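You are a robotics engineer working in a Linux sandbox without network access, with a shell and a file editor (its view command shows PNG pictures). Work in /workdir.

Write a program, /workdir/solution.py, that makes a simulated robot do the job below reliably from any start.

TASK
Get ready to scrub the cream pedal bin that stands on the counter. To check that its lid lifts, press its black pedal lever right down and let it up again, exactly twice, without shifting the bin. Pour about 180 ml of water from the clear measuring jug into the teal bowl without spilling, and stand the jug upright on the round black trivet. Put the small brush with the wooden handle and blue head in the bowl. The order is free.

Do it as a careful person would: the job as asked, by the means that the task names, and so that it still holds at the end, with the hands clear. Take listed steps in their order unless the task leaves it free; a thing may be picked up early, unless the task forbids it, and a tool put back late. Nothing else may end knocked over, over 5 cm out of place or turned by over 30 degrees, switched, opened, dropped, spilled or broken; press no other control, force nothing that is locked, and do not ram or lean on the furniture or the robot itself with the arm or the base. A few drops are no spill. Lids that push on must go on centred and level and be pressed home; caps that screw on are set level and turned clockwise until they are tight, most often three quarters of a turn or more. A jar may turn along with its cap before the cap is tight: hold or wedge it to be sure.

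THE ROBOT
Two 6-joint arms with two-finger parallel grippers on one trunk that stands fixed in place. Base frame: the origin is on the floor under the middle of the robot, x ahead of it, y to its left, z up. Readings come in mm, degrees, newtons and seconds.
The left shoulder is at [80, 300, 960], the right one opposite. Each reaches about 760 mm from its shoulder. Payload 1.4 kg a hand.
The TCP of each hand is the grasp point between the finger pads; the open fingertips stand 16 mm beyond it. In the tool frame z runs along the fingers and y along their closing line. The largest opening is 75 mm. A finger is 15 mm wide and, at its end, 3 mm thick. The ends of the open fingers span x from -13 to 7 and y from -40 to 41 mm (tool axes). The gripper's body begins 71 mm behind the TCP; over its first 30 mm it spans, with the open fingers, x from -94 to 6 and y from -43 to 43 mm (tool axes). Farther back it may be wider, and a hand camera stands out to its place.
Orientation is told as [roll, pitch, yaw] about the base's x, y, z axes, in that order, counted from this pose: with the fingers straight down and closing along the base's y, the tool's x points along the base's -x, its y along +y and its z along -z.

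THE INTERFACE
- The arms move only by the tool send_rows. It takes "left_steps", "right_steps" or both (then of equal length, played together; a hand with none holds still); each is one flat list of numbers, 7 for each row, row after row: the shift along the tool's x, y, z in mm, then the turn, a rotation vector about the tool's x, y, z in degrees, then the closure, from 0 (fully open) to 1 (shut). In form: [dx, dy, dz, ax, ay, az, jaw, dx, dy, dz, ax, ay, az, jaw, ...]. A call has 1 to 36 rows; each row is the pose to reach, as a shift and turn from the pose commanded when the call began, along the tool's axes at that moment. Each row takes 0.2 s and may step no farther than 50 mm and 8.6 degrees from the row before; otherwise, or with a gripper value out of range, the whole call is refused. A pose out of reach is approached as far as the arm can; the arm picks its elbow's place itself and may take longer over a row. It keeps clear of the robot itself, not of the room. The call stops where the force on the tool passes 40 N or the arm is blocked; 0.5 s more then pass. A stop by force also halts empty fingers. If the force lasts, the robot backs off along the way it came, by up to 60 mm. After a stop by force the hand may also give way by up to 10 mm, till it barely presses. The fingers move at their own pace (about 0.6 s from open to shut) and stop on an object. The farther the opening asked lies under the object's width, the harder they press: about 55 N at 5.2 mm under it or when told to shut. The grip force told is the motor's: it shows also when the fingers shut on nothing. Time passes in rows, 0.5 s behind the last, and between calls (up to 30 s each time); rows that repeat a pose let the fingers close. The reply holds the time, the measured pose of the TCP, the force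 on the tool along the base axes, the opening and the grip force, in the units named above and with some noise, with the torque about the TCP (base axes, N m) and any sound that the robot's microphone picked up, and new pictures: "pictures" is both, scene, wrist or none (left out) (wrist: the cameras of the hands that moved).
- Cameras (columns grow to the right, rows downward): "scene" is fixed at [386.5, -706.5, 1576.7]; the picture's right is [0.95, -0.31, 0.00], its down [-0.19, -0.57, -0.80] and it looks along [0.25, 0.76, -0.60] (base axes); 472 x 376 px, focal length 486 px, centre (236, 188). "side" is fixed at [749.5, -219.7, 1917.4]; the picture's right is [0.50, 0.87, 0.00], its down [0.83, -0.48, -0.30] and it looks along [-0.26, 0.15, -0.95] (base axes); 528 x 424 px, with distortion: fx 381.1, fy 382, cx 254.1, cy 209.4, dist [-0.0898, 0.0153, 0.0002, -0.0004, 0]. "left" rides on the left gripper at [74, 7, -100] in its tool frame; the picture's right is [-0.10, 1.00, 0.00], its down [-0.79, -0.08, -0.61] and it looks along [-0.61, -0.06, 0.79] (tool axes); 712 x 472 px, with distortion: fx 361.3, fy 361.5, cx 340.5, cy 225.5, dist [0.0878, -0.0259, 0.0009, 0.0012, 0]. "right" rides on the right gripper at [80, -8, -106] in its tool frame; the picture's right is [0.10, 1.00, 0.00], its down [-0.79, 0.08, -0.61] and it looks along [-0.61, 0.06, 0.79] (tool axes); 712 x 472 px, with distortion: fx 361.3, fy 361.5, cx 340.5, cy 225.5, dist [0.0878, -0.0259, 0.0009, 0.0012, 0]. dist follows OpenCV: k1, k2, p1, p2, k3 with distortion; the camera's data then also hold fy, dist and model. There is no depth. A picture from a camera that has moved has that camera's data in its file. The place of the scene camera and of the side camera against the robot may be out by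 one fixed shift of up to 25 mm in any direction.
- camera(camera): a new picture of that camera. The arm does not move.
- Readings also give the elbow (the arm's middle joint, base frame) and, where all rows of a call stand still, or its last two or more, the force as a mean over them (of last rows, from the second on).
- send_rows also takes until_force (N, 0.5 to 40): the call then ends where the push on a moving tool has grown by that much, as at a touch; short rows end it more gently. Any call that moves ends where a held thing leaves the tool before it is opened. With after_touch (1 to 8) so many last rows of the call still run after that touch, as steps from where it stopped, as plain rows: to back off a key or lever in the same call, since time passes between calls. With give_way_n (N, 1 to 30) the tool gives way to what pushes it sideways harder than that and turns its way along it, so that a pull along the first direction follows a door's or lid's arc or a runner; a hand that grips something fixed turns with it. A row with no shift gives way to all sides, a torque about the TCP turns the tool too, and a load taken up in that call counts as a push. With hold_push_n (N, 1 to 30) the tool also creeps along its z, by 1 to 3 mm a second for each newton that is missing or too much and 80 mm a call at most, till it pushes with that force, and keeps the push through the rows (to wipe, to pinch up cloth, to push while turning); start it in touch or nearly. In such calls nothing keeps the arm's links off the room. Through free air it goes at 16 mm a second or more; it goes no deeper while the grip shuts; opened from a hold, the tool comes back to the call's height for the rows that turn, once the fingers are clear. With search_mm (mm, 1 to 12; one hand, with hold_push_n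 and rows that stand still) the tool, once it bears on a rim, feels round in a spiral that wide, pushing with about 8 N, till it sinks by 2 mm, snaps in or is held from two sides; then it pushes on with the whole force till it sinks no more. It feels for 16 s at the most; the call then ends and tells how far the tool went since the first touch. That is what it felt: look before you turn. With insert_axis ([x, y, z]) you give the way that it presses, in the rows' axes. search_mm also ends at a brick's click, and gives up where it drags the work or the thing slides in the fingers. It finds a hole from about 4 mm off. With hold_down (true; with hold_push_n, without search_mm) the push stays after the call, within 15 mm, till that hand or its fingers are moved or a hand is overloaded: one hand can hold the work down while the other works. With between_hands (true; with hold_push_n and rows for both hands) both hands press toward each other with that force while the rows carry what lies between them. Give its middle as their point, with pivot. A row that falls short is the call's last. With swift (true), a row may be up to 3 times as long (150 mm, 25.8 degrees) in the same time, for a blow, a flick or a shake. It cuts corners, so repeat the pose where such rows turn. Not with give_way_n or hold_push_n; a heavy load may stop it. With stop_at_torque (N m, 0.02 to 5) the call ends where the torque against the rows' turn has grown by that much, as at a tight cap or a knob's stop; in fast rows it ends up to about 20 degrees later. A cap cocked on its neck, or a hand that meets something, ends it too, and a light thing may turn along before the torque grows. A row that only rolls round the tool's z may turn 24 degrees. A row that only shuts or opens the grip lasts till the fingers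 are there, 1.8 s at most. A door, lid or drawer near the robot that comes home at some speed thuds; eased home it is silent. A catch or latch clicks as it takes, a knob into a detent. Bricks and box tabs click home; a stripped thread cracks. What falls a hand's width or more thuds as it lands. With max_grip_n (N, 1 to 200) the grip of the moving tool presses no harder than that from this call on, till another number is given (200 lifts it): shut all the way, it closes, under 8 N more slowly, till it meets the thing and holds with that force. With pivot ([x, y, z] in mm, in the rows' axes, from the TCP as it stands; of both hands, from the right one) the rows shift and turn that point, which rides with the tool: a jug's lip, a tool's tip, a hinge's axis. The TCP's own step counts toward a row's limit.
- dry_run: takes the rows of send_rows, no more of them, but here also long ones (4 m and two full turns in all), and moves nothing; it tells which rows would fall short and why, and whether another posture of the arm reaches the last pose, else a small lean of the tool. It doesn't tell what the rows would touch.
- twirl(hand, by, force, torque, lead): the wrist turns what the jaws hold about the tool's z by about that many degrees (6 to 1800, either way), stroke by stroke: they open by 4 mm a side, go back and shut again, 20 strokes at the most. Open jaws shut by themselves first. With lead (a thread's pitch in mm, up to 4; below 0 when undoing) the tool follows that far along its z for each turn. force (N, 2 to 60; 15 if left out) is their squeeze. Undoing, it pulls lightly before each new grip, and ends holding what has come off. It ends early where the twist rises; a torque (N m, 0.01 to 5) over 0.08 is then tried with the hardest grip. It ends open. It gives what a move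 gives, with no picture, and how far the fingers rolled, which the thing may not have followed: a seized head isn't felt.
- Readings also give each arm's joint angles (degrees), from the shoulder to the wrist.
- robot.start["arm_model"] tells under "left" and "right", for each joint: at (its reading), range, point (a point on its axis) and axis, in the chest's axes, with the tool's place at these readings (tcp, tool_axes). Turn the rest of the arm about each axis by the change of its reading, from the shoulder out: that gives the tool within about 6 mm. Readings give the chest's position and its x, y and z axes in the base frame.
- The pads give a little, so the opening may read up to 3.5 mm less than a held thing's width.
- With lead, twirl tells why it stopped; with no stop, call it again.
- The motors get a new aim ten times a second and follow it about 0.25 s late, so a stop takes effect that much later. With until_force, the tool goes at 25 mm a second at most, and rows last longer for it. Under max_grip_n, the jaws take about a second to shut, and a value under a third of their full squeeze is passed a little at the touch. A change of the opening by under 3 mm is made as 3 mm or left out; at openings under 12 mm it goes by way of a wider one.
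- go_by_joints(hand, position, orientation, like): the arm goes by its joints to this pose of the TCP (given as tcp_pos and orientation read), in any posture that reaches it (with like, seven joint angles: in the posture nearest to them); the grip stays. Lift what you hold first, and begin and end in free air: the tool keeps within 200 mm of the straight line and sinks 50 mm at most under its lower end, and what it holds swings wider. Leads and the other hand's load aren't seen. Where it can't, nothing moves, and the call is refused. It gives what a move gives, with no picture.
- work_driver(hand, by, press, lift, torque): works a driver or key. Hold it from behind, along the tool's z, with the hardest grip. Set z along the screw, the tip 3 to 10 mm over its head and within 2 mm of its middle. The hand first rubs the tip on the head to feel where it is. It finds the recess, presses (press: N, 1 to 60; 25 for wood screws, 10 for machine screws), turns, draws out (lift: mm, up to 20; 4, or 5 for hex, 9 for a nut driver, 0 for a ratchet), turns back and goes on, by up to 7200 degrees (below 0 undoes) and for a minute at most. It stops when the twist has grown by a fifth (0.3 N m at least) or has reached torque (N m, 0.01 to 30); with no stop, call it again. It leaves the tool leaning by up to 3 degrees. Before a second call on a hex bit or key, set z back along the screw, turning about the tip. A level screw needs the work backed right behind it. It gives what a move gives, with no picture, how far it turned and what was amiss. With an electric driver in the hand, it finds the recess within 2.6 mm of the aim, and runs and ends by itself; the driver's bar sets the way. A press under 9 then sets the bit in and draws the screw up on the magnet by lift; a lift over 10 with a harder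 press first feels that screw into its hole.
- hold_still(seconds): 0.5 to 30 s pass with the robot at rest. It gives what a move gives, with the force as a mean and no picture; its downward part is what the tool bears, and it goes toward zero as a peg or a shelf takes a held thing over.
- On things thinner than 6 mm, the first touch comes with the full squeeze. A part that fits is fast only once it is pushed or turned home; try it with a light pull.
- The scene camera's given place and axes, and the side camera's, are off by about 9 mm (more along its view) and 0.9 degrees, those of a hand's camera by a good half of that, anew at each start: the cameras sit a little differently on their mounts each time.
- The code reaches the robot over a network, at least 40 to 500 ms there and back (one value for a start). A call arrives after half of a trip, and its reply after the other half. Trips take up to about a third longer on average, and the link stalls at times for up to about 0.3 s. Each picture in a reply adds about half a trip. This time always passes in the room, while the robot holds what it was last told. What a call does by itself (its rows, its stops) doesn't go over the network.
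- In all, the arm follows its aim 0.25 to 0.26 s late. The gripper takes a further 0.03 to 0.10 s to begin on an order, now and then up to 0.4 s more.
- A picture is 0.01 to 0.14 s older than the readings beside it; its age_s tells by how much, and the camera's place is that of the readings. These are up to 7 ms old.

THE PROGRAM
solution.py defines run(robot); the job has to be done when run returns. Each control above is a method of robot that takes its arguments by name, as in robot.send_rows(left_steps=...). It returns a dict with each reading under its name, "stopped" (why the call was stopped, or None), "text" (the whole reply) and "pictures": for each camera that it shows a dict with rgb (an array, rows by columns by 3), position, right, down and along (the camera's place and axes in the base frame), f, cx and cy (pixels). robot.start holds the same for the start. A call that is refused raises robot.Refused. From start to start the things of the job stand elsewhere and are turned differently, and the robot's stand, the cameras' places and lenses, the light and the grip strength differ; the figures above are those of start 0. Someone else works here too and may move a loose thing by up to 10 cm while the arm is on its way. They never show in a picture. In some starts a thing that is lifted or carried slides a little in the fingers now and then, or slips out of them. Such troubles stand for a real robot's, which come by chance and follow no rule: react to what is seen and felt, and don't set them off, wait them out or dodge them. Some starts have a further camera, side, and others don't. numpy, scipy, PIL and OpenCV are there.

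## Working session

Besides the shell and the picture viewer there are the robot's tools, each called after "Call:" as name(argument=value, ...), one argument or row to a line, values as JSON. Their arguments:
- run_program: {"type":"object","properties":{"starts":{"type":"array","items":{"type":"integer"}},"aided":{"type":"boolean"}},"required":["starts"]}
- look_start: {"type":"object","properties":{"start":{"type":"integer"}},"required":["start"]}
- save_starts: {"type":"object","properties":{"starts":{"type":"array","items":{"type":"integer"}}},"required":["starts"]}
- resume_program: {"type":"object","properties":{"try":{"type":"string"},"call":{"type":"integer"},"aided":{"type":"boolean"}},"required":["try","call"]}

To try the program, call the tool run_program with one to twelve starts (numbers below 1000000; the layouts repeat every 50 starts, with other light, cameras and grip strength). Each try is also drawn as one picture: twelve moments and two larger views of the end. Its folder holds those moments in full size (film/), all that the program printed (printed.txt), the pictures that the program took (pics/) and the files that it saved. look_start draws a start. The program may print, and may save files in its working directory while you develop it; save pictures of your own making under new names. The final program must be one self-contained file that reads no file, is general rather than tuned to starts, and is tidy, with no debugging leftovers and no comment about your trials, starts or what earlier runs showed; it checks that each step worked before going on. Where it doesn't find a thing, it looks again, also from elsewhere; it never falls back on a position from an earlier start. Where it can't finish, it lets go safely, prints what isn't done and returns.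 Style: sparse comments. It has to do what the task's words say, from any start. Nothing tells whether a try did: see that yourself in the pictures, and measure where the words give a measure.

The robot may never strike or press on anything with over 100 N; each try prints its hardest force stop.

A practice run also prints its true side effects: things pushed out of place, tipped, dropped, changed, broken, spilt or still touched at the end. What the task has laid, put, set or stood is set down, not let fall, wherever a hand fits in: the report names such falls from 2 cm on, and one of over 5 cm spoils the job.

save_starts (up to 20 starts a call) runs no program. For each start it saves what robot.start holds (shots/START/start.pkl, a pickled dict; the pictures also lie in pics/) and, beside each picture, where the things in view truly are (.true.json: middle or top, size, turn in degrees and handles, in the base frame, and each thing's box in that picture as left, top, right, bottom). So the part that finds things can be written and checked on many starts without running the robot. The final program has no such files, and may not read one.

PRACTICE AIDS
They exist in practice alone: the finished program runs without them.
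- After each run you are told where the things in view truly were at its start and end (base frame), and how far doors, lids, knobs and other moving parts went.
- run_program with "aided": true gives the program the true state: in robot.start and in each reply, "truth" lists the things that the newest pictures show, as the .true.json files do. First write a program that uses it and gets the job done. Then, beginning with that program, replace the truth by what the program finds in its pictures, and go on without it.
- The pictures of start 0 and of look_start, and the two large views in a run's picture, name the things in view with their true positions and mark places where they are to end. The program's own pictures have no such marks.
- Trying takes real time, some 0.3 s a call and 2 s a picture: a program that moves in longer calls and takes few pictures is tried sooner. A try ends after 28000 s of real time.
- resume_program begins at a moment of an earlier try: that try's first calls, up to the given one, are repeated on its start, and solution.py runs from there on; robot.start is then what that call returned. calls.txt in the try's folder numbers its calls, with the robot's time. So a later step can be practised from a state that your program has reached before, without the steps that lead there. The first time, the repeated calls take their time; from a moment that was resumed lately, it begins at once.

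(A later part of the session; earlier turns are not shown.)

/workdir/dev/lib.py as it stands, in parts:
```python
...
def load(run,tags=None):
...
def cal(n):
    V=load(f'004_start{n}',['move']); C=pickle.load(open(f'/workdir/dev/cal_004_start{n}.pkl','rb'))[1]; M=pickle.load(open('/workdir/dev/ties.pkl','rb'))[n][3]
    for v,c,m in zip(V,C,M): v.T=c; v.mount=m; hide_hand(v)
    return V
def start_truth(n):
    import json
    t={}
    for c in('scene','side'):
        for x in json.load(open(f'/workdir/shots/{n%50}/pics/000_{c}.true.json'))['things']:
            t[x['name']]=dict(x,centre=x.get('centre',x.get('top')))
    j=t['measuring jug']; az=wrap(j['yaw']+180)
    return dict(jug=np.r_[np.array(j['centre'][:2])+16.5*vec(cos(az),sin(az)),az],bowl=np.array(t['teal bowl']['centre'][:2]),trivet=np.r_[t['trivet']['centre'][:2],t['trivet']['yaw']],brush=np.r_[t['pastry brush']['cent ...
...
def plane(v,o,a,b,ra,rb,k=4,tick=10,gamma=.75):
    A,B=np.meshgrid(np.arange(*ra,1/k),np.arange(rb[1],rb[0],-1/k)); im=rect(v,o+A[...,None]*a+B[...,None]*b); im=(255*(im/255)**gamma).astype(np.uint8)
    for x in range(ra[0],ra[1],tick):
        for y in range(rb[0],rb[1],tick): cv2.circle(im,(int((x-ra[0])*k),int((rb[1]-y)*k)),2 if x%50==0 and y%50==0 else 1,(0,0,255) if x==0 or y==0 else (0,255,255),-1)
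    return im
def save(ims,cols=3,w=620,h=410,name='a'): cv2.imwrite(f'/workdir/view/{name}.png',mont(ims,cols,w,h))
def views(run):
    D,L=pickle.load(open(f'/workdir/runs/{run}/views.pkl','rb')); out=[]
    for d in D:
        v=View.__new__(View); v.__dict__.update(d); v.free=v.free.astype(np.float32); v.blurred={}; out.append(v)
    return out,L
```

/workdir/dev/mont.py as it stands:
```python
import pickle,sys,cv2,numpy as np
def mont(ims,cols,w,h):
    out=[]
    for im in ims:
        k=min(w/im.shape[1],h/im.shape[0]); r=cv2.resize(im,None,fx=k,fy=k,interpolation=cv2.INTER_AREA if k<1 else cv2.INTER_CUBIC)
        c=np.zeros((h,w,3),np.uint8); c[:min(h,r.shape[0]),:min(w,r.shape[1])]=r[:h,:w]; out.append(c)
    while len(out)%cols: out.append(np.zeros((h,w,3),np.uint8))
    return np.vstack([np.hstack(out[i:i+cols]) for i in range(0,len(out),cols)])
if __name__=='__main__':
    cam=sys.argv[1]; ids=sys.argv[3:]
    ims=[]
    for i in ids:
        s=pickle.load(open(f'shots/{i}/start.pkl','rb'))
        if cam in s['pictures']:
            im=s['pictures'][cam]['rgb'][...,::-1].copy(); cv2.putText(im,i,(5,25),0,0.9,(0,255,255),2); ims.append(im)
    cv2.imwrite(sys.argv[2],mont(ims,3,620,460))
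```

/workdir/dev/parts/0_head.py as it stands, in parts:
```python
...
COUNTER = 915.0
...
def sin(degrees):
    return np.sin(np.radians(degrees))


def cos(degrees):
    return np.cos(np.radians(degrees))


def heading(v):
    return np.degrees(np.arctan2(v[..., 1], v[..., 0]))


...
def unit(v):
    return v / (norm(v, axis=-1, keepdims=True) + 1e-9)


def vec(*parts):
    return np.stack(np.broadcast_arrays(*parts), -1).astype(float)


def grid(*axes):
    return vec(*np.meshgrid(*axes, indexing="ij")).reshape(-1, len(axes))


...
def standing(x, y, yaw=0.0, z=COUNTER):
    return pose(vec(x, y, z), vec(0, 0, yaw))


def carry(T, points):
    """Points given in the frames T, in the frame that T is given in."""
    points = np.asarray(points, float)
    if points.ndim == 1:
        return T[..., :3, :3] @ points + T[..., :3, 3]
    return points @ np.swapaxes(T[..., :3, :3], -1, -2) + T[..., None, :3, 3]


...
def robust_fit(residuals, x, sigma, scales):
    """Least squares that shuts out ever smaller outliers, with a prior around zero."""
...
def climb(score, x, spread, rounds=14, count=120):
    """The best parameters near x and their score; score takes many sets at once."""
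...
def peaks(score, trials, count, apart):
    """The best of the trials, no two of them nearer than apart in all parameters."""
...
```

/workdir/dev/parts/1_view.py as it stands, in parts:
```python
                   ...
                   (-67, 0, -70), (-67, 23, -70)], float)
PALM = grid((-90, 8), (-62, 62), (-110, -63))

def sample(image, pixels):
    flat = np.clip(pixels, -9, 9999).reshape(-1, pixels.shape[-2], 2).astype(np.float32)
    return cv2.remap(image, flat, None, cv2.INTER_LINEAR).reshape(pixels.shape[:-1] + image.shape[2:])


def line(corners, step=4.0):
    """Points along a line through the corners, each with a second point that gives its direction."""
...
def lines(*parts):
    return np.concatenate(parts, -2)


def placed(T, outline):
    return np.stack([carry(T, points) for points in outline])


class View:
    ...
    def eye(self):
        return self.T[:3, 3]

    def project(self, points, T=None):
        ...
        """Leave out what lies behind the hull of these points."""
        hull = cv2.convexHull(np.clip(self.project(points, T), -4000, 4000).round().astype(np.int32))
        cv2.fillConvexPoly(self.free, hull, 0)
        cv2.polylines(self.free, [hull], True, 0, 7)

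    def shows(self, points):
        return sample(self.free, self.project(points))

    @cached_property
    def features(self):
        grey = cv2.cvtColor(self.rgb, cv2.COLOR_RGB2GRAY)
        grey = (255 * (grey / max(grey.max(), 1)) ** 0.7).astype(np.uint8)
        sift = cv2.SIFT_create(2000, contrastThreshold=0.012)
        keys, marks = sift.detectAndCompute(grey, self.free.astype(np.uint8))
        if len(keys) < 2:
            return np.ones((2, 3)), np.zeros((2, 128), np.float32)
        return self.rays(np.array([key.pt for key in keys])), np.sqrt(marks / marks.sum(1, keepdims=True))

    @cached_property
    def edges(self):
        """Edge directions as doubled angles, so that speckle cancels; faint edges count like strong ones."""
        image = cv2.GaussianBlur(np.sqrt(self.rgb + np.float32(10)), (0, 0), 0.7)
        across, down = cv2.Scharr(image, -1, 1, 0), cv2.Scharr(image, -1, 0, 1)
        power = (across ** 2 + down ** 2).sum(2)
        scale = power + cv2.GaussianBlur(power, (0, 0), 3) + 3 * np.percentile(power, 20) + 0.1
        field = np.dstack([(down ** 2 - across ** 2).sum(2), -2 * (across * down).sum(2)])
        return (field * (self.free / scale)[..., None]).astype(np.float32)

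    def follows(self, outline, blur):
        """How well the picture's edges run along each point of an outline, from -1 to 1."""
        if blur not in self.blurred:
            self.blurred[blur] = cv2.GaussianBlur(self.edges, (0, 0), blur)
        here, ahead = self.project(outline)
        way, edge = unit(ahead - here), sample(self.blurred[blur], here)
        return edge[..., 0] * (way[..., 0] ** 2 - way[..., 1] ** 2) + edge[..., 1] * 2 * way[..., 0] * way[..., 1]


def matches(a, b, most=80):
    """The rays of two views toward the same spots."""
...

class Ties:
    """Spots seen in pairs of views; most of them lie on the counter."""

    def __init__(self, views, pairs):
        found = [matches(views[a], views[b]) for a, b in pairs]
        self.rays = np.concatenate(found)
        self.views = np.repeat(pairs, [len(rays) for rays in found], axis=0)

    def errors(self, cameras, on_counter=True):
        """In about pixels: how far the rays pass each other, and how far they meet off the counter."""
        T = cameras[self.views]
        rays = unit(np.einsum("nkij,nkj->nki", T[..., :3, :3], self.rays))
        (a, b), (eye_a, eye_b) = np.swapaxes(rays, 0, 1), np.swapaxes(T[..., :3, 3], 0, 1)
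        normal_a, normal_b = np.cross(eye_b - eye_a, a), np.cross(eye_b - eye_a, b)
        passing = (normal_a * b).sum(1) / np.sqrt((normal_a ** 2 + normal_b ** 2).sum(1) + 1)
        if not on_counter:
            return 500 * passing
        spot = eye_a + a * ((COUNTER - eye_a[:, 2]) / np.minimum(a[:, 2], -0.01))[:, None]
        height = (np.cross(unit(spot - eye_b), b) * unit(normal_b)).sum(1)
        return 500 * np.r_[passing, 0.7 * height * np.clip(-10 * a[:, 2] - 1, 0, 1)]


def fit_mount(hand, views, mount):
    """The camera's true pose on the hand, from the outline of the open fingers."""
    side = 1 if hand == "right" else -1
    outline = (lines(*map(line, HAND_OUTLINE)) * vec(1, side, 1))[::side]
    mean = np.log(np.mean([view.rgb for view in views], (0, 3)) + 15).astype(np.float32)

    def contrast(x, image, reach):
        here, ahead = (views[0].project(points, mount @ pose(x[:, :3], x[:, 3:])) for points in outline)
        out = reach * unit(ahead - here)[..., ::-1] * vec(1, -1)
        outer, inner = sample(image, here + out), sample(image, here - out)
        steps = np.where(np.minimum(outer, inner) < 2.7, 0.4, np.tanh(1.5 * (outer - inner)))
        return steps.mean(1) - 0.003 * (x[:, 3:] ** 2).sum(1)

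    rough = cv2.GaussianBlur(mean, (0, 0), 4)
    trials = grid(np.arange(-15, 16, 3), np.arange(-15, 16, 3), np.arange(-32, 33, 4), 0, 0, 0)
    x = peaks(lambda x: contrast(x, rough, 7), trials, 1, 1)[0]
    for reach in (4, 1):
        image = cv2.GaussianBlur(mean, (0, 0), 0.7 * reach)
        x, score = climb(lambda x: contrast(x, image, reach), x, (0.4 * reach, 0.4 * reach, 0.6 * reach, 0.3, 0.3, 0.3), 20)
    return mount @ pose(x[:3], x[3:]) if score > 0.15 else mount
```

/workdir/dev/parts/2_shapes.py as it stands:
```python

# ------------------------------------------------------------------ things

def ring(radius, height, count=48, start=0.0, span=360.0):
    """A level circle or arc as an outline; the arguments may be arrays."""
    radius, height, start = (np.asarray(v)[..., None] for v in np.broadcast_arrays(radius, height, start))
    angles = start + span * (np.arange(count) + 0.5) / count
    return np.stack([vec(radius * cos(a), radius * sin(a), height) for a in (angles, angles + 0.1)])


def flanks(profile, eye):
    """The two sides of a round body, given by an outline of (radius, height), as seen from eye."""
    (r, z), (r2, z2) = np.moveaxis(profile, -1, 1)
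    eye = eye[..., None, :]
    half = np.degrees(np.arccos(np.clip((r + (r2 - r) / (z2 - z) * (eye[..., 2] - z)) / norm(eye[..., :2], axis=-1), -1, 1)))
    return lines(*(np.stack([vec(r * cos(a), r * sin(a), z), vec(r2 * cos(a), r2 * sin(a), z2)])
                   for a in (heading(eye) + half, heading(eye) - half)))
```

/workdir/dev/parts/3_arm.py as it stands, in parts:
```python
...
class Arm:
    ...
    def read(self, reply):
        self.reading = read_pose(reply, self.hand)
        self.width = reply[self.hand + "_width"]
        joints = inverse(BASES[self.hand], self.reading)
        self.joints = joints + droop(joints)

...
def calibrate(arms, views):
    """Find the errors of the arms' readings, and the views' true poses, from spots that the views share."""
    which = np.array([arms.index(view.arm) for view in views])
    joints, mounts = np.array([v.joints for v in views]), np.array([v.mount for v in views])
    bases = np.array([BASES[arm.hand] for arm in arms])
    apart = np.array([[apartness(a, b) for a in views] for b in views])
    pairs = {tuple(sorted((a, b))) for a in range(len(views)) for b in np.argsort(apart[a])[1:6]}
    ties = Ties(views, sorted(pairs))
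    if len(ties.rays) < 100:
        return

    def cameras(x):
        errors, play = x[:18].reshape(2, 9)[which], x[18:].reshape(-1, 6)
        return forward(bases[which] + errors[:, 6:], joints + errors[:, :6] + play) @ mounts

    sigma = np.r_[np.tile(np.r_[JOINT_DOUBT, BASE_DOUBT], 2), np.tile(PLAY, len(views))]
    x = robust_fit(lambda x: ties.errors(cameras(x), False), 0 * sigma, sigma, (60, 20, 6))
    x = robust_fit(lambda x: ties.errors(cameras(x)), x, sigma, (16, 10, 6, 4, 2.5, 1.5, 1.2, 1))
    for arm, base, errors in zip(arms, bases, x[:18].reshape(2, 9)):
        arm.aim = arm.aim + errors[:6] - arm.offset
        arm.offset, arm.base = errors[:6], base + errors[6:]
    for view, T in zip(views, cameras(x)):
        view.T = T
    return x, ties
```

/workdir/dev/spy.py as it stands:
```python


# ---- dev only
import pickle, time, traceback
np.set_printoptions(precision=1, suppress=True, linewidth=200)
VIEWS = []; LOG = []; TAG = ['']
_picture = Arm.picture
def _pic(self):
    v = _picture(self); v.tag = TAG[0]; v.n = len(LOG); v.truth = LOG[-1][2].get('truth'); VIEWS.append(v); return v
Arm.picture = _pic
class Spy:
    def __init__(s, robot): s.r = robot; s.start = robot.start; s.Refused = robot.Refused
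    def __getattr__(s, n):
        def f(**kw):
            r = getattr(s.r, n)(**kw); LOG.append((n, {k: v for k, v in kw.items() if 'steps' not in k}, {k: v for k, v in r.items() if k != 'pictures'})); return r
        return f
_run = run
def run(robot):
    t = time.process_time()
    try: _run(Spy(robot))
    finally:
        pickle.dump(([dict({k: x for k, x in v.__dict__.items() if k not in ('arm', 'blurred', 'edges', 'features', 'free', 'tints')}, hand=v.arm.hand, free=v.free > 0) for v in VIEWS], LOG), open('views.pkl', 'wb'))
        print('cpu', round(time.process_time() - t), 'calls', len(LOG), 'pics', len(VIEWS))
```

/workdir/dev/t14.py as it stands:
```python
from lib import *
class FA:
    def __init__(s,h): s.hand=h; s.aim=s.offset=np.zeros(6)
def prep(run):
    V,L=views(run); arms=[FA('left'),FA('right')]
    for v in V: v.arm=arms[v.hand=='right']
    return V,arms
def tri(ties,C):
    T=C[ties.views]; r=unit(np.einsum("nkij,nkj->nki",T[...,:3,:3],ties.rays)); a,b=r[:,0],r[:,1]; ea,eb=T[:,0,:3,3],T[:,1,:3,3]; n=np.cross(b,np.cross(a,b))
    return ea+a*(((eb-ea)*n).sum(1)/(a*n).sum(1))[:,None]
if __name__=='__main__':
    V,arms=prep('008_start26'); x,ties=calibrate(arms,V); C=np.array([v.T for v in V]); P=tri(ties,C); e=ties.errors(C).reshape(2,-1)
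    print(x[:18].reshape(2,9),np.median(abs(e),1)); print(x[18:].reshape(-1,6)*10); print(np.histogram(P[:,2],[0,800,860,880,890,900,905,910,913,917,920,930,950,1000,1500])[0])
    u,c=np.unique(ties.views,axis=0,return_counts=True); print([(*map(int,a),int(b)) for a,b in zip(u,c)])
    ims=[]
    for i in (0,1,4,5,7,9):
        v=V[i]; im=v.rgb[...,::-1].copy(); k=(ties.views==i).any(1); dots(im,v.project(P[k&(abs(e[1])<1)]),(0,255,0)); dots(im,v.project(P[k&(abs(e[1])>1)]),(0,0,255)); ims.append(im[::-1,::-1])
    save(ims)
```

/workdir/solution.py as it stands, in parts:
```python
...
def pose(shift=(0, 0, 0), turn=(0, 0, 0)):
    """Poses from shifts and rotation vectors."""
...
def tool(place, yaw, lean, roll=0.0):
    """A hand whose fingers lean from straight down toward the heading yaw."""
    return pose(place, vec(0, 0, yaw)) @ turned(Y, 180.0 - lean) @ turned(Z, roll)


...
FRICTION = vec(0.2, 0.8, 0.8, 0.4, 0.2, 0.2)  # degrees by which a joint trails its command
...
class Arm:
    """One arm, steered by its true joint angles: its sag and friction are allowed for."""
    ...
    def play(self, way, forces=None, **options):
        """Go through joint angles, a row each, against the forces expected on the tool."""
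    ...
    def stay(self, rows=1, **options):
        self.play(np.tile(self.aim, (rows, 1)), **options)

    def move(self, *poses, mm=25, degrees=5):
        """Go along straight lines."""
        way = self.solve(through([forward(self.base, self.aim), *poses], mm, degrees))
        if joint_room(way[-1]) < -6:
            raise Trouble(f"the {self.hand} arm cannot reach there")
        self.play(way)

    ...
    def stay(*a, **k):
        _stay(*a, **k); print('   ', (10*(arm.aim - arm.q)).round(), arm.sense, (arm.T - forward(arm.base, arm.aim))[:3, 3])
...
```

View /workdir/view/a.png

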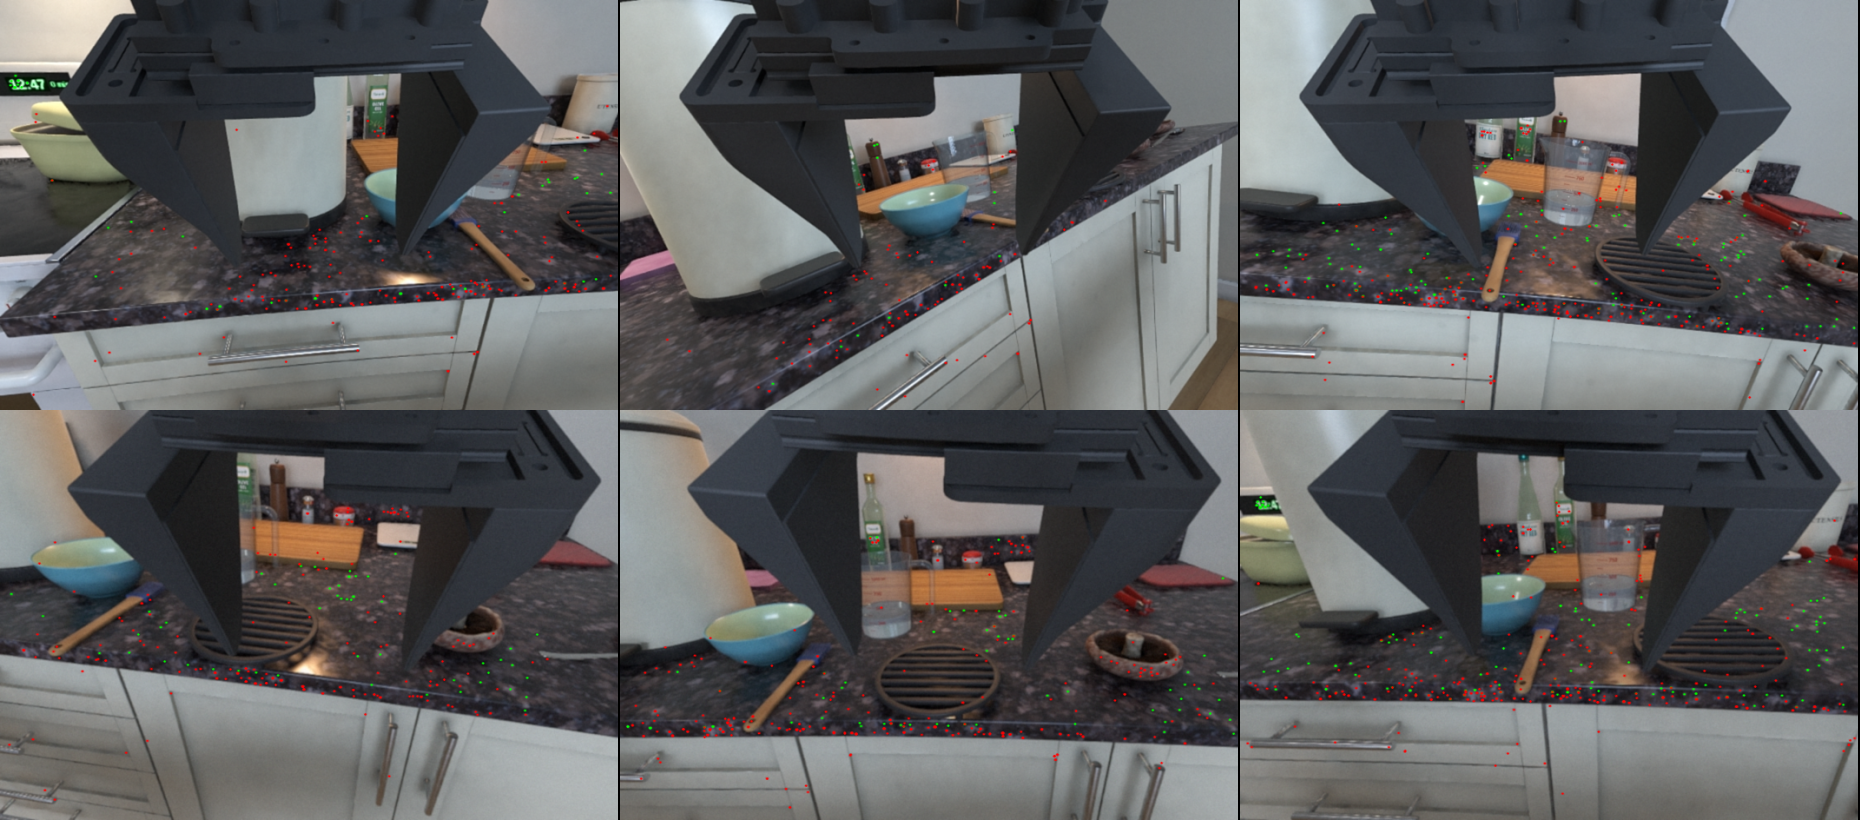

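```bash
cd /workdir/dev && python3 - <<'E'
s=open('parts/1_view.py').read()
a=s.index('class Ties'); b=s.index('def fit_mount')
s=s[:a]+'''class Ties:
    """Spots seen in pairs of views."""

    def __init__(self, views, pairs):
        found = [matches(views[a], views[b]) for a, b in pairs]
        self.rays = np.concatenate(found)
        self.views = np.repeat(pairs, [len(rays) for rays in found], axis=0)
        self.on_counter = np.zeros(len(self.rays), bool)

    def sights(self, cameras):
        T = cameras[self.views.T]
        return (*unit(np.einsum("knij,nkj->kni", T[..., :3, :3], self.rays)), *T[..., :3, 3])

    def errors(self, cameras):
        """In about pixels: how far the rays pass each other, and how far they meet off the counter."""
        a, b, eye_a, eye_b = self.sights(cameras)
        normal_a, normal_b = np.cross(eye_b - eye_a, a), np.cross(eye_b - eye_a, b)
        passing = (normal_a * b).sum(1) / np.sqrt((normal_a ** 2 + normal_b ** 2).sum(1) + 1)
        spot = eye_a + a * ((COUNTER - eye_a[:, 2]) / np.minimum(a[:, 2], -0.01))[:, None]
        height = (np.cross(unit(spot - eye_b), b) * unit(normal_b)).sum(1)
        return 500 * np.r_[passing, 0.7 * height[self.on_counter]]

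    def find_counter(self, cameras):
        """Mark the spots that lie in one nearly level plane at about the counter's height."""
        a, b, eye_a, eye_b = self.sights(cameras)
        normal = np.cross(b, np.cross(a, b))
        depth = ((eye_b - eye_a) * normal).sum(1) / ((a * normal).sum(1) + 1e-9)
        x, y, z = (eye_a + a * depth[:, None]).T
        slack = 0.7 + abs(depth * a[:, 2]) / (500 * norm(normal, axis=1) + 1)

        def within(plane):
            height, along, across = plane.T[..., None]
            return (abs(z - height - along * (x - np.median(x)) - across * (y - np.median(y))) < slack) & (a[:, 2] < -0.12)

        planes = grid(COUNTER + np.arange(-24, 25), np.linspace(-0.06, 0.06, 25), np.linspace(-0.03, 0.03, 13))
        self.on_counter = within(peaks(lambda plane: within(plane).sum(1), planes, 1, 1)[0])


'''+s[b:]
s=s.replace('most=80','most=120').replace('(-62, 62), (-110, -63)','(-62, 62), (-125, -63)')
open('parts/1_view.py','w').write(s)
s=open('parts/3_arm.py').read()
s=s.replace('''    x = robust_fit(lambda x: ties.errors(cameras(x), False), 0 * sigma, sigma, (60, 20, 6))
    x = robust_fit(lambda x: ties.errors(cameras(x)), x, sigma, (16, 10, 6, 4, 2.5, 1.5, 1.2, 1))
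''','''    x = robust_fit(lambda x: ties.errors(cameras(x)), 0 * sigma, sigma, (60, 20, 6, 2, 1))
    for scales in ((20, 5, 2, 1), (2, 1, 1)):
        ties.find_counter(cameras(x))
        x = robust_fit(lambda x: ties.errors(cameras(x)), x, sigma, scales)
''')
open('parts/3_arm.py','w').write(s)
E
cat > t15.py <<'E'
from t14 import *
for n in (0,2,8,24,26,27):
    V,arms=prep(f'008_start{n}'); t=time.time(); x,ties=calibrate(arms,V); C=np.array([v.T for v in V]); e=ties.errors(C)
    print(n,x[:9],x[9:18],len(ties.rays),ties.on_counter.sum(),np.median(abs(e)).round(2),x[18:].reshape(-1,6).std(0)*10,round(time.time()-t))
    B=start_truth(n)['bowl']; f=lambda x,b:sum(v.follows(placed(standing(x[:,0],x[:,1]),ring(x[:,2],x[:,3],80)),b).mean(-1) for v in V)
    b,s=climb(lambda x:f(x,3),[*B,78,67],[6,6,.1,.1]); b,s=climb(lambda x:f(x,.6),b,[1,1,1,1]); print('    bowl',b-[*B,0,0])
    pickle.dump(C,open(f'cal_008_{n}.pkl','wb'))
E
python3 t15.py
```

```text
Traceback (most recent call last):
  File "/workdir/dev/t15.py", line 3, in <module>
    V,arms=prep(f'008_start{n}'); t=time.time(); x,ties=calibrate(arms,V); C=np.array([v.T for v in V]); e=ties.errors(C)
                                                        ~~~~~~~~~^^^^^^^^
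  File "/workdir/dev/parts/3_arm.py", line 125, in calibrate
    ties.find_counter(cameras(x))
    ~~~~~~~~~~~~~~~~~^^^^^^^^^^^^
  File "/workdir/dev/parts/1_view.py", line 161, in find_counter
    self.on_counter = within(peaks(lambda plane: within(plane).sum(1), planes, 1, 1)[0])
                             ~~~~~^^^^^^^^^^^^^^^^^^^^^^^^^^^^^^^^^^^^^^^^^^^^^^^^^^
  File "/workdir/dev/parts/0_head.py", line 134, in peaks
    scores[(abs(trials - found[-1]) < apart).all(1)] = -np.inf
    ~~~~~~^^^^^^^^^^^^^^^^^^^^^^^^^^^^^^^^^^^^^^^^^^
OverflowError: cannot convert float infinity to integer
```

```bash
cd /workdir/dev && sed -i 's/within(plane).sum(1)/within(plane).mean(1)/' parts/1_view.py && python3 t15.py
```

```text
0 [-0.2  0.1 -0.3  0.8  0.   0.4 -1.2 -1.   0.9] [-0.3  0.  -0.2  1.8  1.4 -3.3  1.2  1.   0.5] 2306 655 0.17 [0.7 0.4 0.4 1.1 0.9 0.8] 6
    bowl [-4.5 -1.1 77.4 64.6]
2 [-1.  -0.1 -0.2 -2.1  0.   0.9 -3.2 -1.   0.4] [-0.3  0.1  0.1  2.  -2.  -0.4  3.2  1.   0.2] 1522 772 0.16 [0.5 0.3 0.4 1.2 1.6 1. ] 6
    bowl [ 3.  -8.8 78.6 65.4]
8 [ 0.1  0.2 -0.1  0.2 -1.1 -8.   2.   1.5  0.3] [ 0.7 -0.1 -0.3 -0.7 -2.2 -0.3 -2.  -1.5  0.4] 1364 954 0.15 [0.4 0.3 0.5 1.3 1.6 1.1] 8
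    bowl [ 3.  -5.8 78.3 65.4]
24 [ 0.2  0.2 -0.1  2.2  0.9 -2.5  2.3 -3.1  0.7] [ 0.8  0.3 -0.2  0.7 -1.4 -5.4 -2.3  3.1  0.4] 2067 738 0.15 [0.7 0.3 0.6 1.4 1.7 1. ] 6
    bowl [-4.3 -0.7 78.  65. ]
26 [-0.8 -0.  -0.1  0.9 -0.1  0.  -4.1  0.3  0.4] [-0.9  0.   0.4  4.6  1.7 -4.   4.1 -0.3  0. ] 2099 634 0.17 [0.6 0.3 0.2 0.8 1.4 1. ] 7
    bowl [-9.3 -7.7 77.7 65.3]
27 [ 0.4 -0.1  0.1  1.   1.9  1.   3.8 -1.5  0. ] [ 1.2 -0.2 -0.5 -3.3  0.1 -2.  -3.8  1.5  0.5] 1332 1005 0.15 [0.6 0.4 0.4 1.2 1.3 1.1] 6
    bowl [ 7.   8.1 78.3 65.8]
```

```bash
cd /workdir/dev && cat > t16.py <<'E'
from lib import *
ims=[]
for n in (0,8):
    V=[v for v in cal(n) if v.hand=='left']; B=start_truth(n)['bin']
    def body(x,v):
        T=standing(x[:,0],x[:,1]); e=carry(inv(T),v.eye); z=np.linspace(40,250,30)+vec(0,.1)[:,None,None]
        return placed(T,lines(flanks(vec(x[:,2,None],z),e),ring(x[:,2],x[:,3],40,heading(e)-60,120)))
    x,s=climb(lambda x:sum(v.follows(body(x,v),3).mean(-1) for v in V),[*B,125,20],[5,5,2,3],20); x,s=climb(lambda x:sum(v.follows(body(x,v),.7).mean(-1) for v in V),x,[1,1,1,1],20); print(n,x-[*B,0,0],s/len(V))
    T=standing(x[0]-150,x[1],0,959)
    sc=[v.shows(carry(T,grid([-30,0,30],[-45,0,45],0))).mean()**3*unit(v.eye-T[:3,3])[2]/norm(v.eye-T[:3,3]) for v in V]; I=np.argsort(sc)[::-1]
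    for i in I[[0,4]]: ims.append(plane(V[i],T[:3,3],-Y,X,(-70,70),(-50,50),k=4.3,gamma=.55)); print(V[i].eye-T[:3,3])
    ims.append((255*(V[I[0]].rgb[::-1,::-1,::-1]/255)**.6).astype(np.uint8))
save(ims,3,620,430)
E
python3 t16.py
```

```text
0 [  1.6  -1.1 122.3  25.5] 0.3007440301320552
[-256.7  -56.5  196.2]
[-222.4   11.    80.4]
8 [  3.   -3.7 122.2  26.1] 0.28111728077598036
[-244.3  -81.2  196.2]
[-275.6   60.5  217.3]
```

View /workdir/view/a.png

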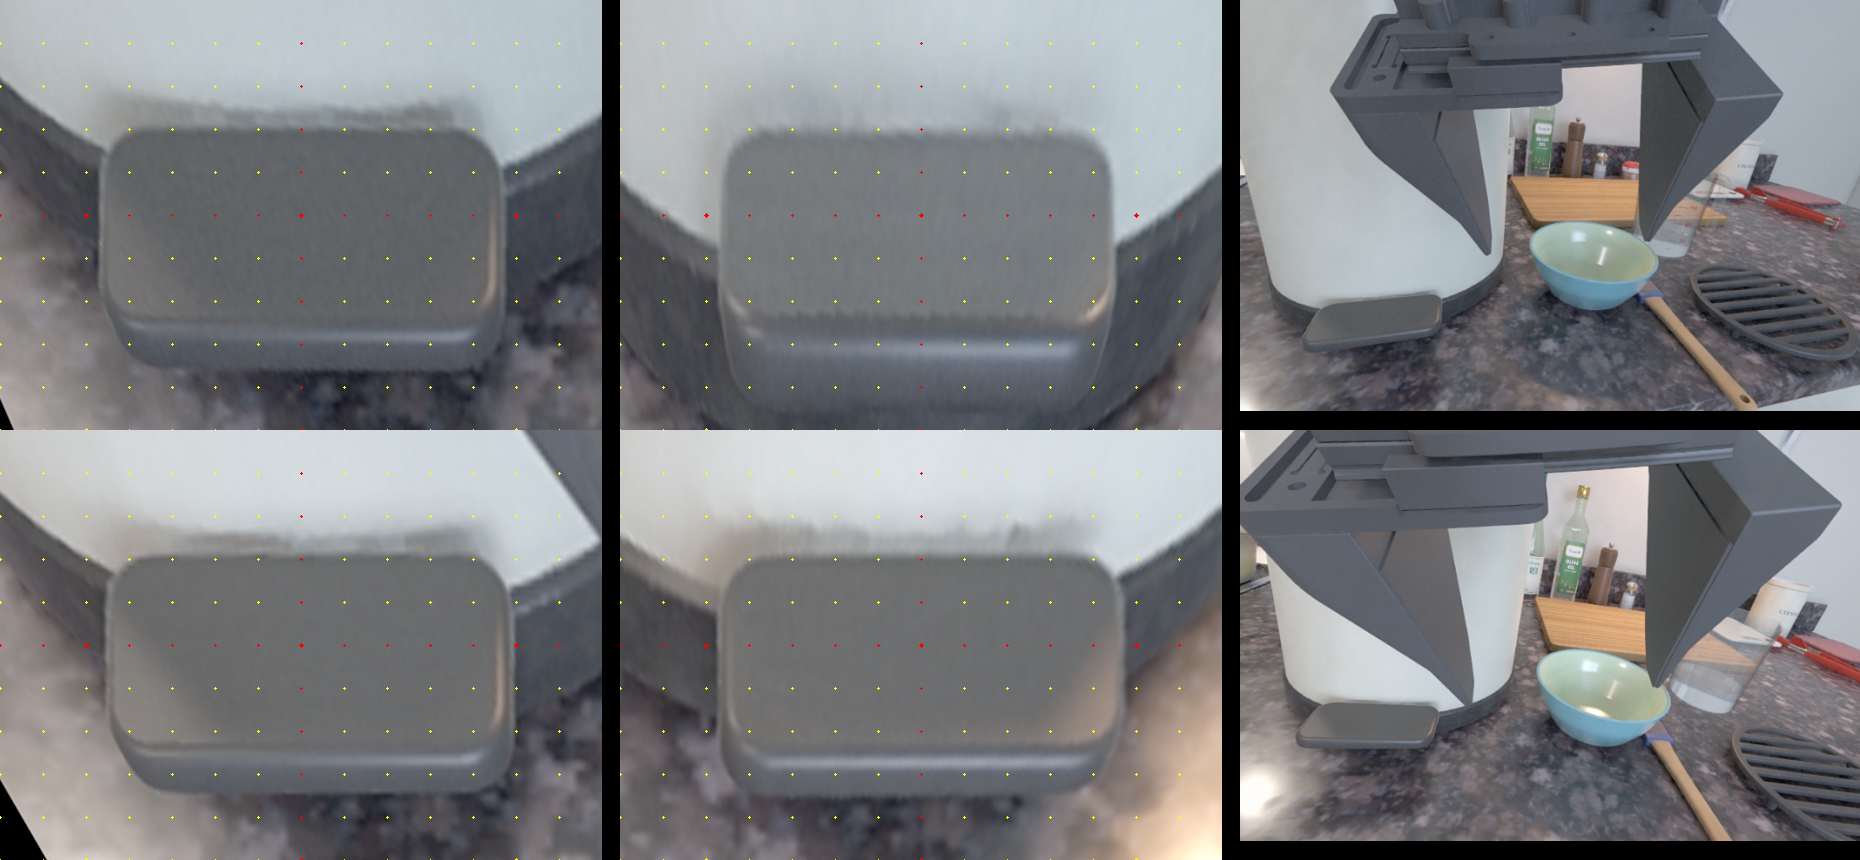

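```bash
cd /workdir/dev
python3 - <<'E'
s=open('parts/1_view.py').read()
s=s.replace('''    def follows(self''','''    @cached_property
    def tints(self):
        light = np.log(cv2.GaussianBlur(self.rgb, (0, 0), 1.2) + np.float32(6))
        tints = light[..., ::2] - light[..., 1:2]
        return np.dstack([tints - np.median(tints, (0, 1)), light[..., 1] - np.percentile(light[..., 1], 90)])

    def resembles(self, points, tint):
        """From 0 to 1; a tint is the logarithm of red over green, blue over green and brightness."""
        off = (sample(self.tints, self.project(points)) - tint) / vec(0.22, 0.2, 0.8)
        return np.exp(-0.5 * (off ** 2).sum(-1)) * self.shows(points)

    def follows(self''')
open('parts/1_view.py','w').write(s)
E
cat > t17.py <<'E'
from lib import *
np.set_printoptions(precision=2)
for n in (0,2,8,24,26,27):
    V,L=views(f'008_start{n}'); S=start_truth(n)
    for v,c in zip(V,pickle.load(open(f'cal_008_{n}.pkl','rb'))): v.T=c
    B=S['bowl']; b,s=climb(lambda x:sum(v.follows(placed(standing(x[:,0],x[:,1]),ring(78,65.5,80)),3).mean(-1) for v in V),B,[6,6]); d=np.r_[b-B,0]
    out=[]
    for P in (lambda v:carry(standing(*(S['brush']+d)),grid([50,70,90],[-8,8],9)),lambda v:carry(standing(*(S['brush']+d)),grid([-60,-30,0,30],0,8)),lambda v:carry(standing(*b),ring(70,42,5,heading(v.eye[:2]-b)-40,80)[0]),lambda v:carry(standing(*b),ring(70,52,5,heading(b-v.eye[:2])-40,80)[0]),lambda v:carry(standing(*S['bin']),ring(122,70,5,heading(v.eye[:2]-S['bin'])-40,80)[0]),lambda v:carry(standing(*(S['trivet']+d)),ring(84,17,20)[0])):
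        t=np.concatenate([sample(v.tints,v.project(P(v)))[v.shows(P(v))>.9] for v in V]); out.append(np.median(t,0))
    print(n,*out)
E
python3 t17.py
```

```text
0 [ 0.05  0.18 -0.94] [ 0.32 -0.35 -0.36] [-0.51  0.18 -0.48] [-0.13 -0.14  0.01] [-0.04 -0.    0.01] [ 0.15 -0.06 -0.9 ]
2 [-0.02  0.21 -0.9 ] [ 0.29 -0.37 -0.29] [-0.55  0.18 -0.38] [-0.15 -0.15  0.07] [-0.06 -0.02  0.04] [ 0.12 -0.07 -0.97]
8 [-0.01  0.22 -0.91] [ 0.28 -0.38 -0.33] [-0.54  0.17 -0.38] [-0.15 -0.14  0.07] [-0.05 -0.02  0.06] [ 0.11 -0.08 -0.93]
24 [-0.14  0.36 -0.73] [ 0.22 -0.3  -0.44] [-0.52  0.17 -0.42] [-0.14 -0.13  0.02] [-0.04 -0.02  0.03] [ 0.13 -0.06 -0.95]
26 [-0.    0.24 -0.88] [ 0.3  -0.35 -0.33] [-0.51  0.18 -0.41] [-0.14 -0.12  0.08] [-0.03 -0.02  0.  ] [ 0.14 -0.06 -0.96]
27 [-0.01  0.23 -0.9 ] [ 0.29 -0.37 -0.31] [-0.54  0.18 -0.4 ] [-0.16 -0.13  0.02] [-0.06 -0.01  0.01] [ 0.11 -0.08 -0.97]
```

```bash
cd /workdir/dev && cat >> parts/2_shapes.py <<'E'


def tube(core, radii, eye):
    """The two sides of a bar around the outline core, as seen from eye."""
    here, ahead = core
    out = radii * unit(radii * np.cross(ahead - here, here - eye[..., None, :]))
    return lines(np.stack([here + out, ahead + out]), np.stack([here - out, ahead - out]))


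class Thing:
    """Something that stands on the counter at (x, y, yaw, z).

    It is found by the edges and tints of its round body, then turned to fit its details.
    Its solids are upright cylinders (x, y, radius, height) that cover it.
    """
    turns = np.arange(0, 360, 4)
    enough = 0.12

    def __init__(self):
        self.at, self.views = None, []

    @property
    def T(self):
        return standing(*self.at)

    def details(self, eye):
        return []

    def tints(self, eye, detailed):
        return []

    def evidence(self, views, T, blur, detailed=True):
        """The mean support in the views for each part, where the thing has the poses T."""
        support = seen = 0
        for view in views:
            eye = carry(inv(T), view.eye)
            outlines = [placed(T, part) for part in self.body(eye) + (self.details(eye) if detailed else [])]
            patches = [(carry(T, points), tint) for points, tint in self.tints(eye, detailed)]
            support = support + vec(*(view.follows(part, blur).mean(-1) for part in outlines),
                                    *(0.4 * view.resembles(*patch).mean(-1) for patch in patches))
            seen = seen + vec(*(view.shows(part[0]).mean(-1) for part in outlines + patches))
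        return support / (seen + 0.1 * len(views))

    def refine(self, views, at, blurs=(2.0, 0.7), spread=(2, 2, 1.5, 0.2)):
        for blur in blurs:
            at, score = climb(lambda x: self.evidence(views, standing(*x.T), blur).mean(-1), at, blur * vec(*spread), 8, 56)
        return at, score

    def search(self, views, places, z=COUNTER):
        """The best fit over the places (x, y), and its score."""
        def body_fit(x):
            return self.evidence(views, standing(*x.T, 0, z), 3.0, False).mean(-1)

        fits = []
        for place in peaks(body_fit, places, 3, 25):
            x, y = climb(body_fit, place, (4, 4), 3, 40)[0]
            at = peaks(lambda x: self.evidence(views, standing(*x.T), 2.0).mean(-1), grid(x, y, self.turns, z), 1, 1)[0]
            fits.append(self.refine(views, at))
        return max(fits, key=lambda fit: fit[1])


class Bowl(Thing):
    name = "bowl"
    turns = 0
    solids = [(0, 0, 79, 67)]
    OUTSIDE = line([(62.8, 28), (67.9, 36), (71.7, 44), (74.4, 52), (76.6, 59)])

    def body(self, eye):
        return [tube(ring(77.4, 65.5), 1.1, eye), flanks(self.OUTSIDE, eye)]

    def tints(self, eye, detailed):
        return [(ring(74, 52, 7, heading(eye) - 60, 120)[0], (-0.53, 0.18, -0.4)),
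                (ring(72, 56, 7, heading(eye) + 120, 120)[0], (-0.15, -0.13, 0))]


class Jug(Thing):
    """Its x axis runs from the handle to the spout."""
    name = "jug"
    solids = [(0, 0, 60, 145), (55, 0, 18, 145), (-72, 0, 13, 139), (-91, 0, 13, 139)]
    OUTSIDE = line([(48.5, 6), (59.4, 138)], 8)
    HANDLE = line([(-61, 0, 133)] + [(-76 - 20 * sin(a), 0, 113 + 20 * cos(a)) for a in range(0, 91, 15)] + [(-96, 0, 34)], 6)

    def body(self, eye):
        return [flanks(self.OUTSIDE, eye), ring(59.6, 144.8, 24, heading(eye)), ring(47.7, 3, 12, heading(eye) - 75, 150)]

    def details(self, eye):
        return [tube(self.HANDLE, vec(5, 10, 5), eye)]


class Trivet(Thing):
    name = "trivet"
    turns = np.arange(0, 180, 4)
    solids = [(0, 0, 90, 18)]
    BARS = lines(*(line([(-x, y, 14.5), (x, y, 14.5)], 25) for y in range(-60, 61, 20) for x in [(76 ** 2 - y ** 2) ** 0.5]))

    def body(self, eye):
        return [tube(ring(84, 14, 24), 4.2, eye)]

    def details(self, eye):
        return [tube(self.BARS, 3.6, eye)]

    def tints(self, eye, detailed):
        return [(ring(84, 17, 12)[0], (0.12, -0.06, -1))]


class Brush(Thing):
    """Its origin lies in the head, and its x axis points away from the handle."""
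    name = "brush"
    solids = [(x, 0, 22 if x > -40 else 14, 12) for x in range(-165, 20, 20)]
    SIDES = lines(*(line([(-172, 9.3 * s, 6), (-105, 9.3 * s, 6), (-42, 12.4 * s, 6)], 8) for s in (1, -1)))
    ENDS = lines(line([(-175, -8.5, 6), (-180, -5, 6), (-181.5, 0, 6), (-180, 5, 6), (-175, 8.5, 6)], 3),
                 line([(-30.5, -11, 8), (-30.5, -4, 9.6), (-30.5, 4, 9.6), (-30.5, 11, 8)], 2))

    def body(self, eye):
        return []

    def details(self, eye):
        return [self.SIDES, self.ENDS]

    def tints(self, eye, detailed):
        blue, wood = (-0.05, 0.32, -0.9), (0.3, -0.36, -0.3)
        if not detailed:
            return [(ring(11, 9, 6)[0], blue)]
        return [(grid((-25, -10, 5, 20), (-12, 12), 9), blue), (grid(np.arange(-170, -30, 19), (-4, 4), 8), wood)]


class Bin(Thing):
    """Its x axis points away from the pedal."""
    name = "bin"
    turns = np.arange(-80, 81, 2)
    PEDAL = vec(-150, 0, 44)
    solids = [(0, 0, 130, 350)] + [(-150, y, 27, 44) for y in (-26, 0, 26)]
    WALL = line([(122.3, 40), (122.3, 240)], 20)
    TREAD = line([(-160, 46.5, 42), (-139, 46.5, 42), (-131, 43, 42), (-127.5, 35, 42),
                  (-127.5, -35, 42), (-131, -43, 42), (-139, -46.5, 42), (-160, -46.5, 42)], 5)

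    def body(self, eye):
        return [flanks(self.WALL, eye), ring(122.3, 26, 16, heading(eye) - 65, 130)]

    def details(self, eye):
        return [self.TREAD]

    def tints(self, eye, detailed):
        return [(ring(122.3, 65, 8, heading(eye) - 60, 120)[0], (-0.05, -0.02, 0))]
E
cat > t18.py <<'E'
from lib import *
np.set_printoptions(precision=2)
PL=grid(np.arange(330,860,9),np.arange(-520,560,9))
for n in (0,2,8,24,26,27):
    V,L=views(f'008_start{n}'); S=start_truth(n); S['brush'][:2]+=74*vec(cos(S['brush'][2]),sin(S['brush'][2]))
    for v,c in zip(V,pickle.load(open(f'cal_008_{n}.pkl','rb'))): v.T=c
    for K in (Bowl,Bin,Trivet,Brush,Jug):
        k=K(); t=time.time(); at,s=k.search(V,PL); tr=np.r_[S[k.name],0][:3]
        print(n,k.name,(at[:3]-tr).round(1),round(at[3],1),round(s,2),k.evidence(V,standing(*at),.7),round(time.time()-t))
E
python3 t18.py
```

```text
0 bowl [-4.5 -0.7 -3. ] 914.8 0.37 [0.45 0.36 0.32 0.33] 5
0 bin [-4.5 -2.4 -0.2] 914.8 0.38 [0.42 0.31 0.45 0.33] 2
0 trivet [ -4.7   0.8 180.4] 914.9 0.31 [0.24 0.38 0.31] 3
0 brush [-6.6  0.4 -0.1] 914.9 0.34 [0.42 0.38 0.23 0.34] 1
0 jug [-7.3 -0.6  1.5] 913.2 0.26 [0.29 0.15 0.45 0.13] 3
2 bowl [ 2.8 -8.8  5.9] 915.7 0.39 [0.46 0.45 0.31 0.33] 5
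2 bin [  6.2 -10.9  -0.8] 915.7 0.36 [0.43 0.28 0.45 0.3 ] 2
2 trivet [ -2.7  -6.7 178.9] 917.5 0.3 [0.22 0.37 0.31] 3
2 brush [ 2.2 -9.3 -1.1] 915.3 0.34 [0.37 0.38 0.26 0.34] 1
2 jug [ -0.3 -11.3   1.1] 915.0 0.28 [0.31 0.18 0.49 0.16] 3
8 bowl [ 3.6 -5.5  4.7] 915.5 0.38 [0.45 0.43 0.3  0.34] 6
8 bin [ 4.2 -6.3  0. ] 915.6 0.35 [0.41 0.24 0.44 0.3 ] 3
8 trivet [ 3.3 -4.1  0.5] 915.7 0.31 [0.23 0.4  0.3 ] 3
8 brush [ 4.2 -4.   0.3] 914.9 0.33 [0.37 0.38 0.25 0.33] 1
8 jug [  2.6  -3.5 360.5] 914.9 0.31 [0.3  0.19 0.55 0.21] 3
24 bowl [-4.1 -0.6  0.2] 915.3 0.39 [0.46 0.42 0.32 0.33] 5
24 bin [-4.3 -1.1  0.1] 914.8 0.39 [0.46 0.33 0.45 0.33] 2
24 trivet [ -5.6   0.8 180.3] 917.6 0.3 [0.22 0.37 0.31] 3
24 brush [ -5.5  -2.2 360. ] 915.9 0.38 [0.52 0.43 0.29 0.3 ] 2
24 jug [-4.7 -0.5  2. ] 913.8 0.27 [0.31 0.19 0.48 0.11] 3
26 bowl [-9.5 -7.2 -6.9] 915.5 0.37 [0.46 0.37 0.31 0.33] 5
26 bin [-7.2 -9.6 -0.8] 915.4 0.34 [0.35 0.29 0.43 0.3 ] 2
26 trivet [-10.5  -5.3 180.3] 915.0 0.31 [0.22 0.39 0.32] 2
26 brush [-11.5  -7.   -0.7] 915.4 0.37 [0.48 0.39 0.28 0.34] 1
26 jug [-11.6  -8.8   0.2] 914.3 0.29 [0.31 0.14 0.53 0.16] 3
27 bowl [7.6 8.2 4.5] 915.9 0.37 [0.44 0.42 0.29 0.34] 5
27 bin [4.5 9.1 1.2] 915.8 0.35 [0.37 0.3  0.41 0.32] 3
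27 trivet [10.2  8.2  1.2] 918.1 0.29 [0.21 0.35 0.29] 3
27 brush [10.   9.1  0.8] 915.1 0.34 [0.42 0.42 0.23 0.32] 1
27 jug [9.7 9.6 2.4] 914.8 0.26 [0.3  0.18 0.47 0.11] 4
```

```bash
cd /workdir/dev
cat > e7.py <<'E'

def run(robot):
    arm = Arm(robot, 'right'); R = []
    FRICTION[:] = 0
    T = arm.T; arm.move(pose((-10, 0, max(0, 970 - T[2, 3]))) @ T, tool((290, 300 * arm.side, 1100), 0, 25))
    arm.move(tool((560, -330, 1100), 0, 65)); q = arm.aim.copy()
    def rec(k): R.append(np.r_[k, arm.aim - q, arm.q - q])
    rec(0)
    for i in range(8): arm.read(robot.hold_still(seconds=0.5)); rec(1)
    for i in range(8): arm.stay(); rec(2)
    for d in np.r_[np.arange(.2, 2.1, .2), np.arange(1.8, -2.1, -.2), np.arange(-1.8, .1, .2)]:
        arm.play((q + d)[None]); rec(3)
    for n in (1, 1, 3, 3, 8, 8):
        for s in (1, -1):
            arm.play(np.linspace(arm.aim, q + s * vec(2, 2, -2, 2, 2, 2), n + 1)[1:]); rec(4); arm.read(robot.hold_still(seconds=1)); rec(5)
    np.save('R.npy', R)
E
cat parts/*.py e7.py spy.py > ../solution.py
```

```text
(no output)
```

Call:
run_program(
  starts=[2],
  aided=true,
)

```text
start 2: the program ran to its end; ended at 105 s after 82 calls; force stops 0; side effects: none; picture: runs/009_start2/film.png
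truly, at the start (base frame, mm): pedal middle [470.0, 250.0, 954.0], turned to -0.0 degrees (shut 0.0, open 6.0); measuring jug middle [630.0, -165.0, 987.0], turned -90.0 degrees; teal bowl middle [530.0, 30.0, 949.0], turned -90.0 degrees; trivet top [441.0, -260.0, 933.0], turned -177.0 degrees; pastry brush middle [450.0, -48.0, 921.0], turned 0.0 degrees; mushroom gills middle [463.0, -534.0, 940.0], turned -90.0 degrees; mushroom gills middle [462.0, -556.0, 940.0], turned -90.0 degrees; mushroom gills middle [471.0, -524.0, 940.0], turned -90.0 degrees; mushroom gills middle [466.0, -572.0, 940.0], turned -90.0 degrees; mushroom gills middle [490.0, -521.0, 940.0], turned -90.0 degrees; mushroom stem middle [490.0, -550.0, 951.0], turned -90.0 degrees; portobello mushroom middle [490.0, -550.0, 933.0], turned -90.0 degrees; mushroom gills middle [478.0, -578.0, 940.0], turned -90.0 degrees; mushroom gills middle [509.0, -524.0, 940.0], turned -90.0 degrees; trivet middle [441.0, -260.0, 924.0], turned -177.0 degrees; mushroom gills middle [502.0, -578.0, 940.0], turned -90.0 degrees
truly, at the end (base frame, mm): pedal middle [470.0, 250.0, 954.0], turned to -0.0 degrees (shut 0.0, open 6.0); measuring jug middle [630.0, -165.0, 987.0], turned -90.0 degrees; teal bowl middle [530.0, 30.0, 949.0], turned -90.0 degrees; trivet top [441.0, -260.0, 933.0], turned -177.0 degrees; pastry brush middle [450.0, -48.0, 921.0], turned 0.0 degrees; trivet middle [441.0, -260.0, 924.0], turned -177.0 degrees; mushroom gills middle [509.0, -524.0, 940.0], turned -90.0 degrees; mushroom gills middle [490.0, -521.0, 940.0], turned -90.0 degrees; mushroom gills middle [517.0, -534.0, 940.0], turned -90.0 degrees; mushroom gills middle [471.0, -524.0, 940.0], turned -90.0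 degrees; mushroom stem middle [490.0, -550.0, 951.0], turned -90.0 degrees; mushroom gills middle [518.0, -556.0, 940.0], turned -90.0 degrees; mushroom gills middle [463.0, -534.0, 940.0], turned -90.0 degrees; portobello mushroom middle [490.0, -550.0, 933.0], turned -90.0 degrees; mushroom gills middle [514.0, -572.0, 940.0], turned -90.0 degrees; mushroom gills middle [462.0, -556.0, 940.0], turned -90.0 degrees
truly, parts that move: pedal turns from 0 (shut) to 6 (open) degrees: -0 at the start, -0 to -0 on the way, -0 at the end
cpu 0 calls 82 pics 0
```

```bash
cd /workdir/dev && cat > t19.py <<'E'
from lib import *
R=np.load('../runs/009_start2/R.npy'); ims=[]
for j in range(6):
    im=np.full((300,800,3),255,np.uint8)
    for y in np.arange(-1,1.1,.5): cv2.line(im,(0,int(150-y*110)),(800,int(150-y*110)),(200,200,200))
    x=np.arange(len(R))*9.8+5
    cv2.polylines(im,[np.c_[x,150-R[:,1+j]*20].astype(np.int32)],False,(255,150,0)); p=np.c_[x,150-(R[:,1+j]-R[:,7+j])*110].astype(np.int32); cv2.polylines(im,[p],False,(0,0,255))
    for a in p: cv2.circle(im,tuple(map(int,a)),2,(0,0,0),-1)
    ims.append(im)
save(ims,2,800,300)
E
python3 t19.py
```

```text
(no output)
```

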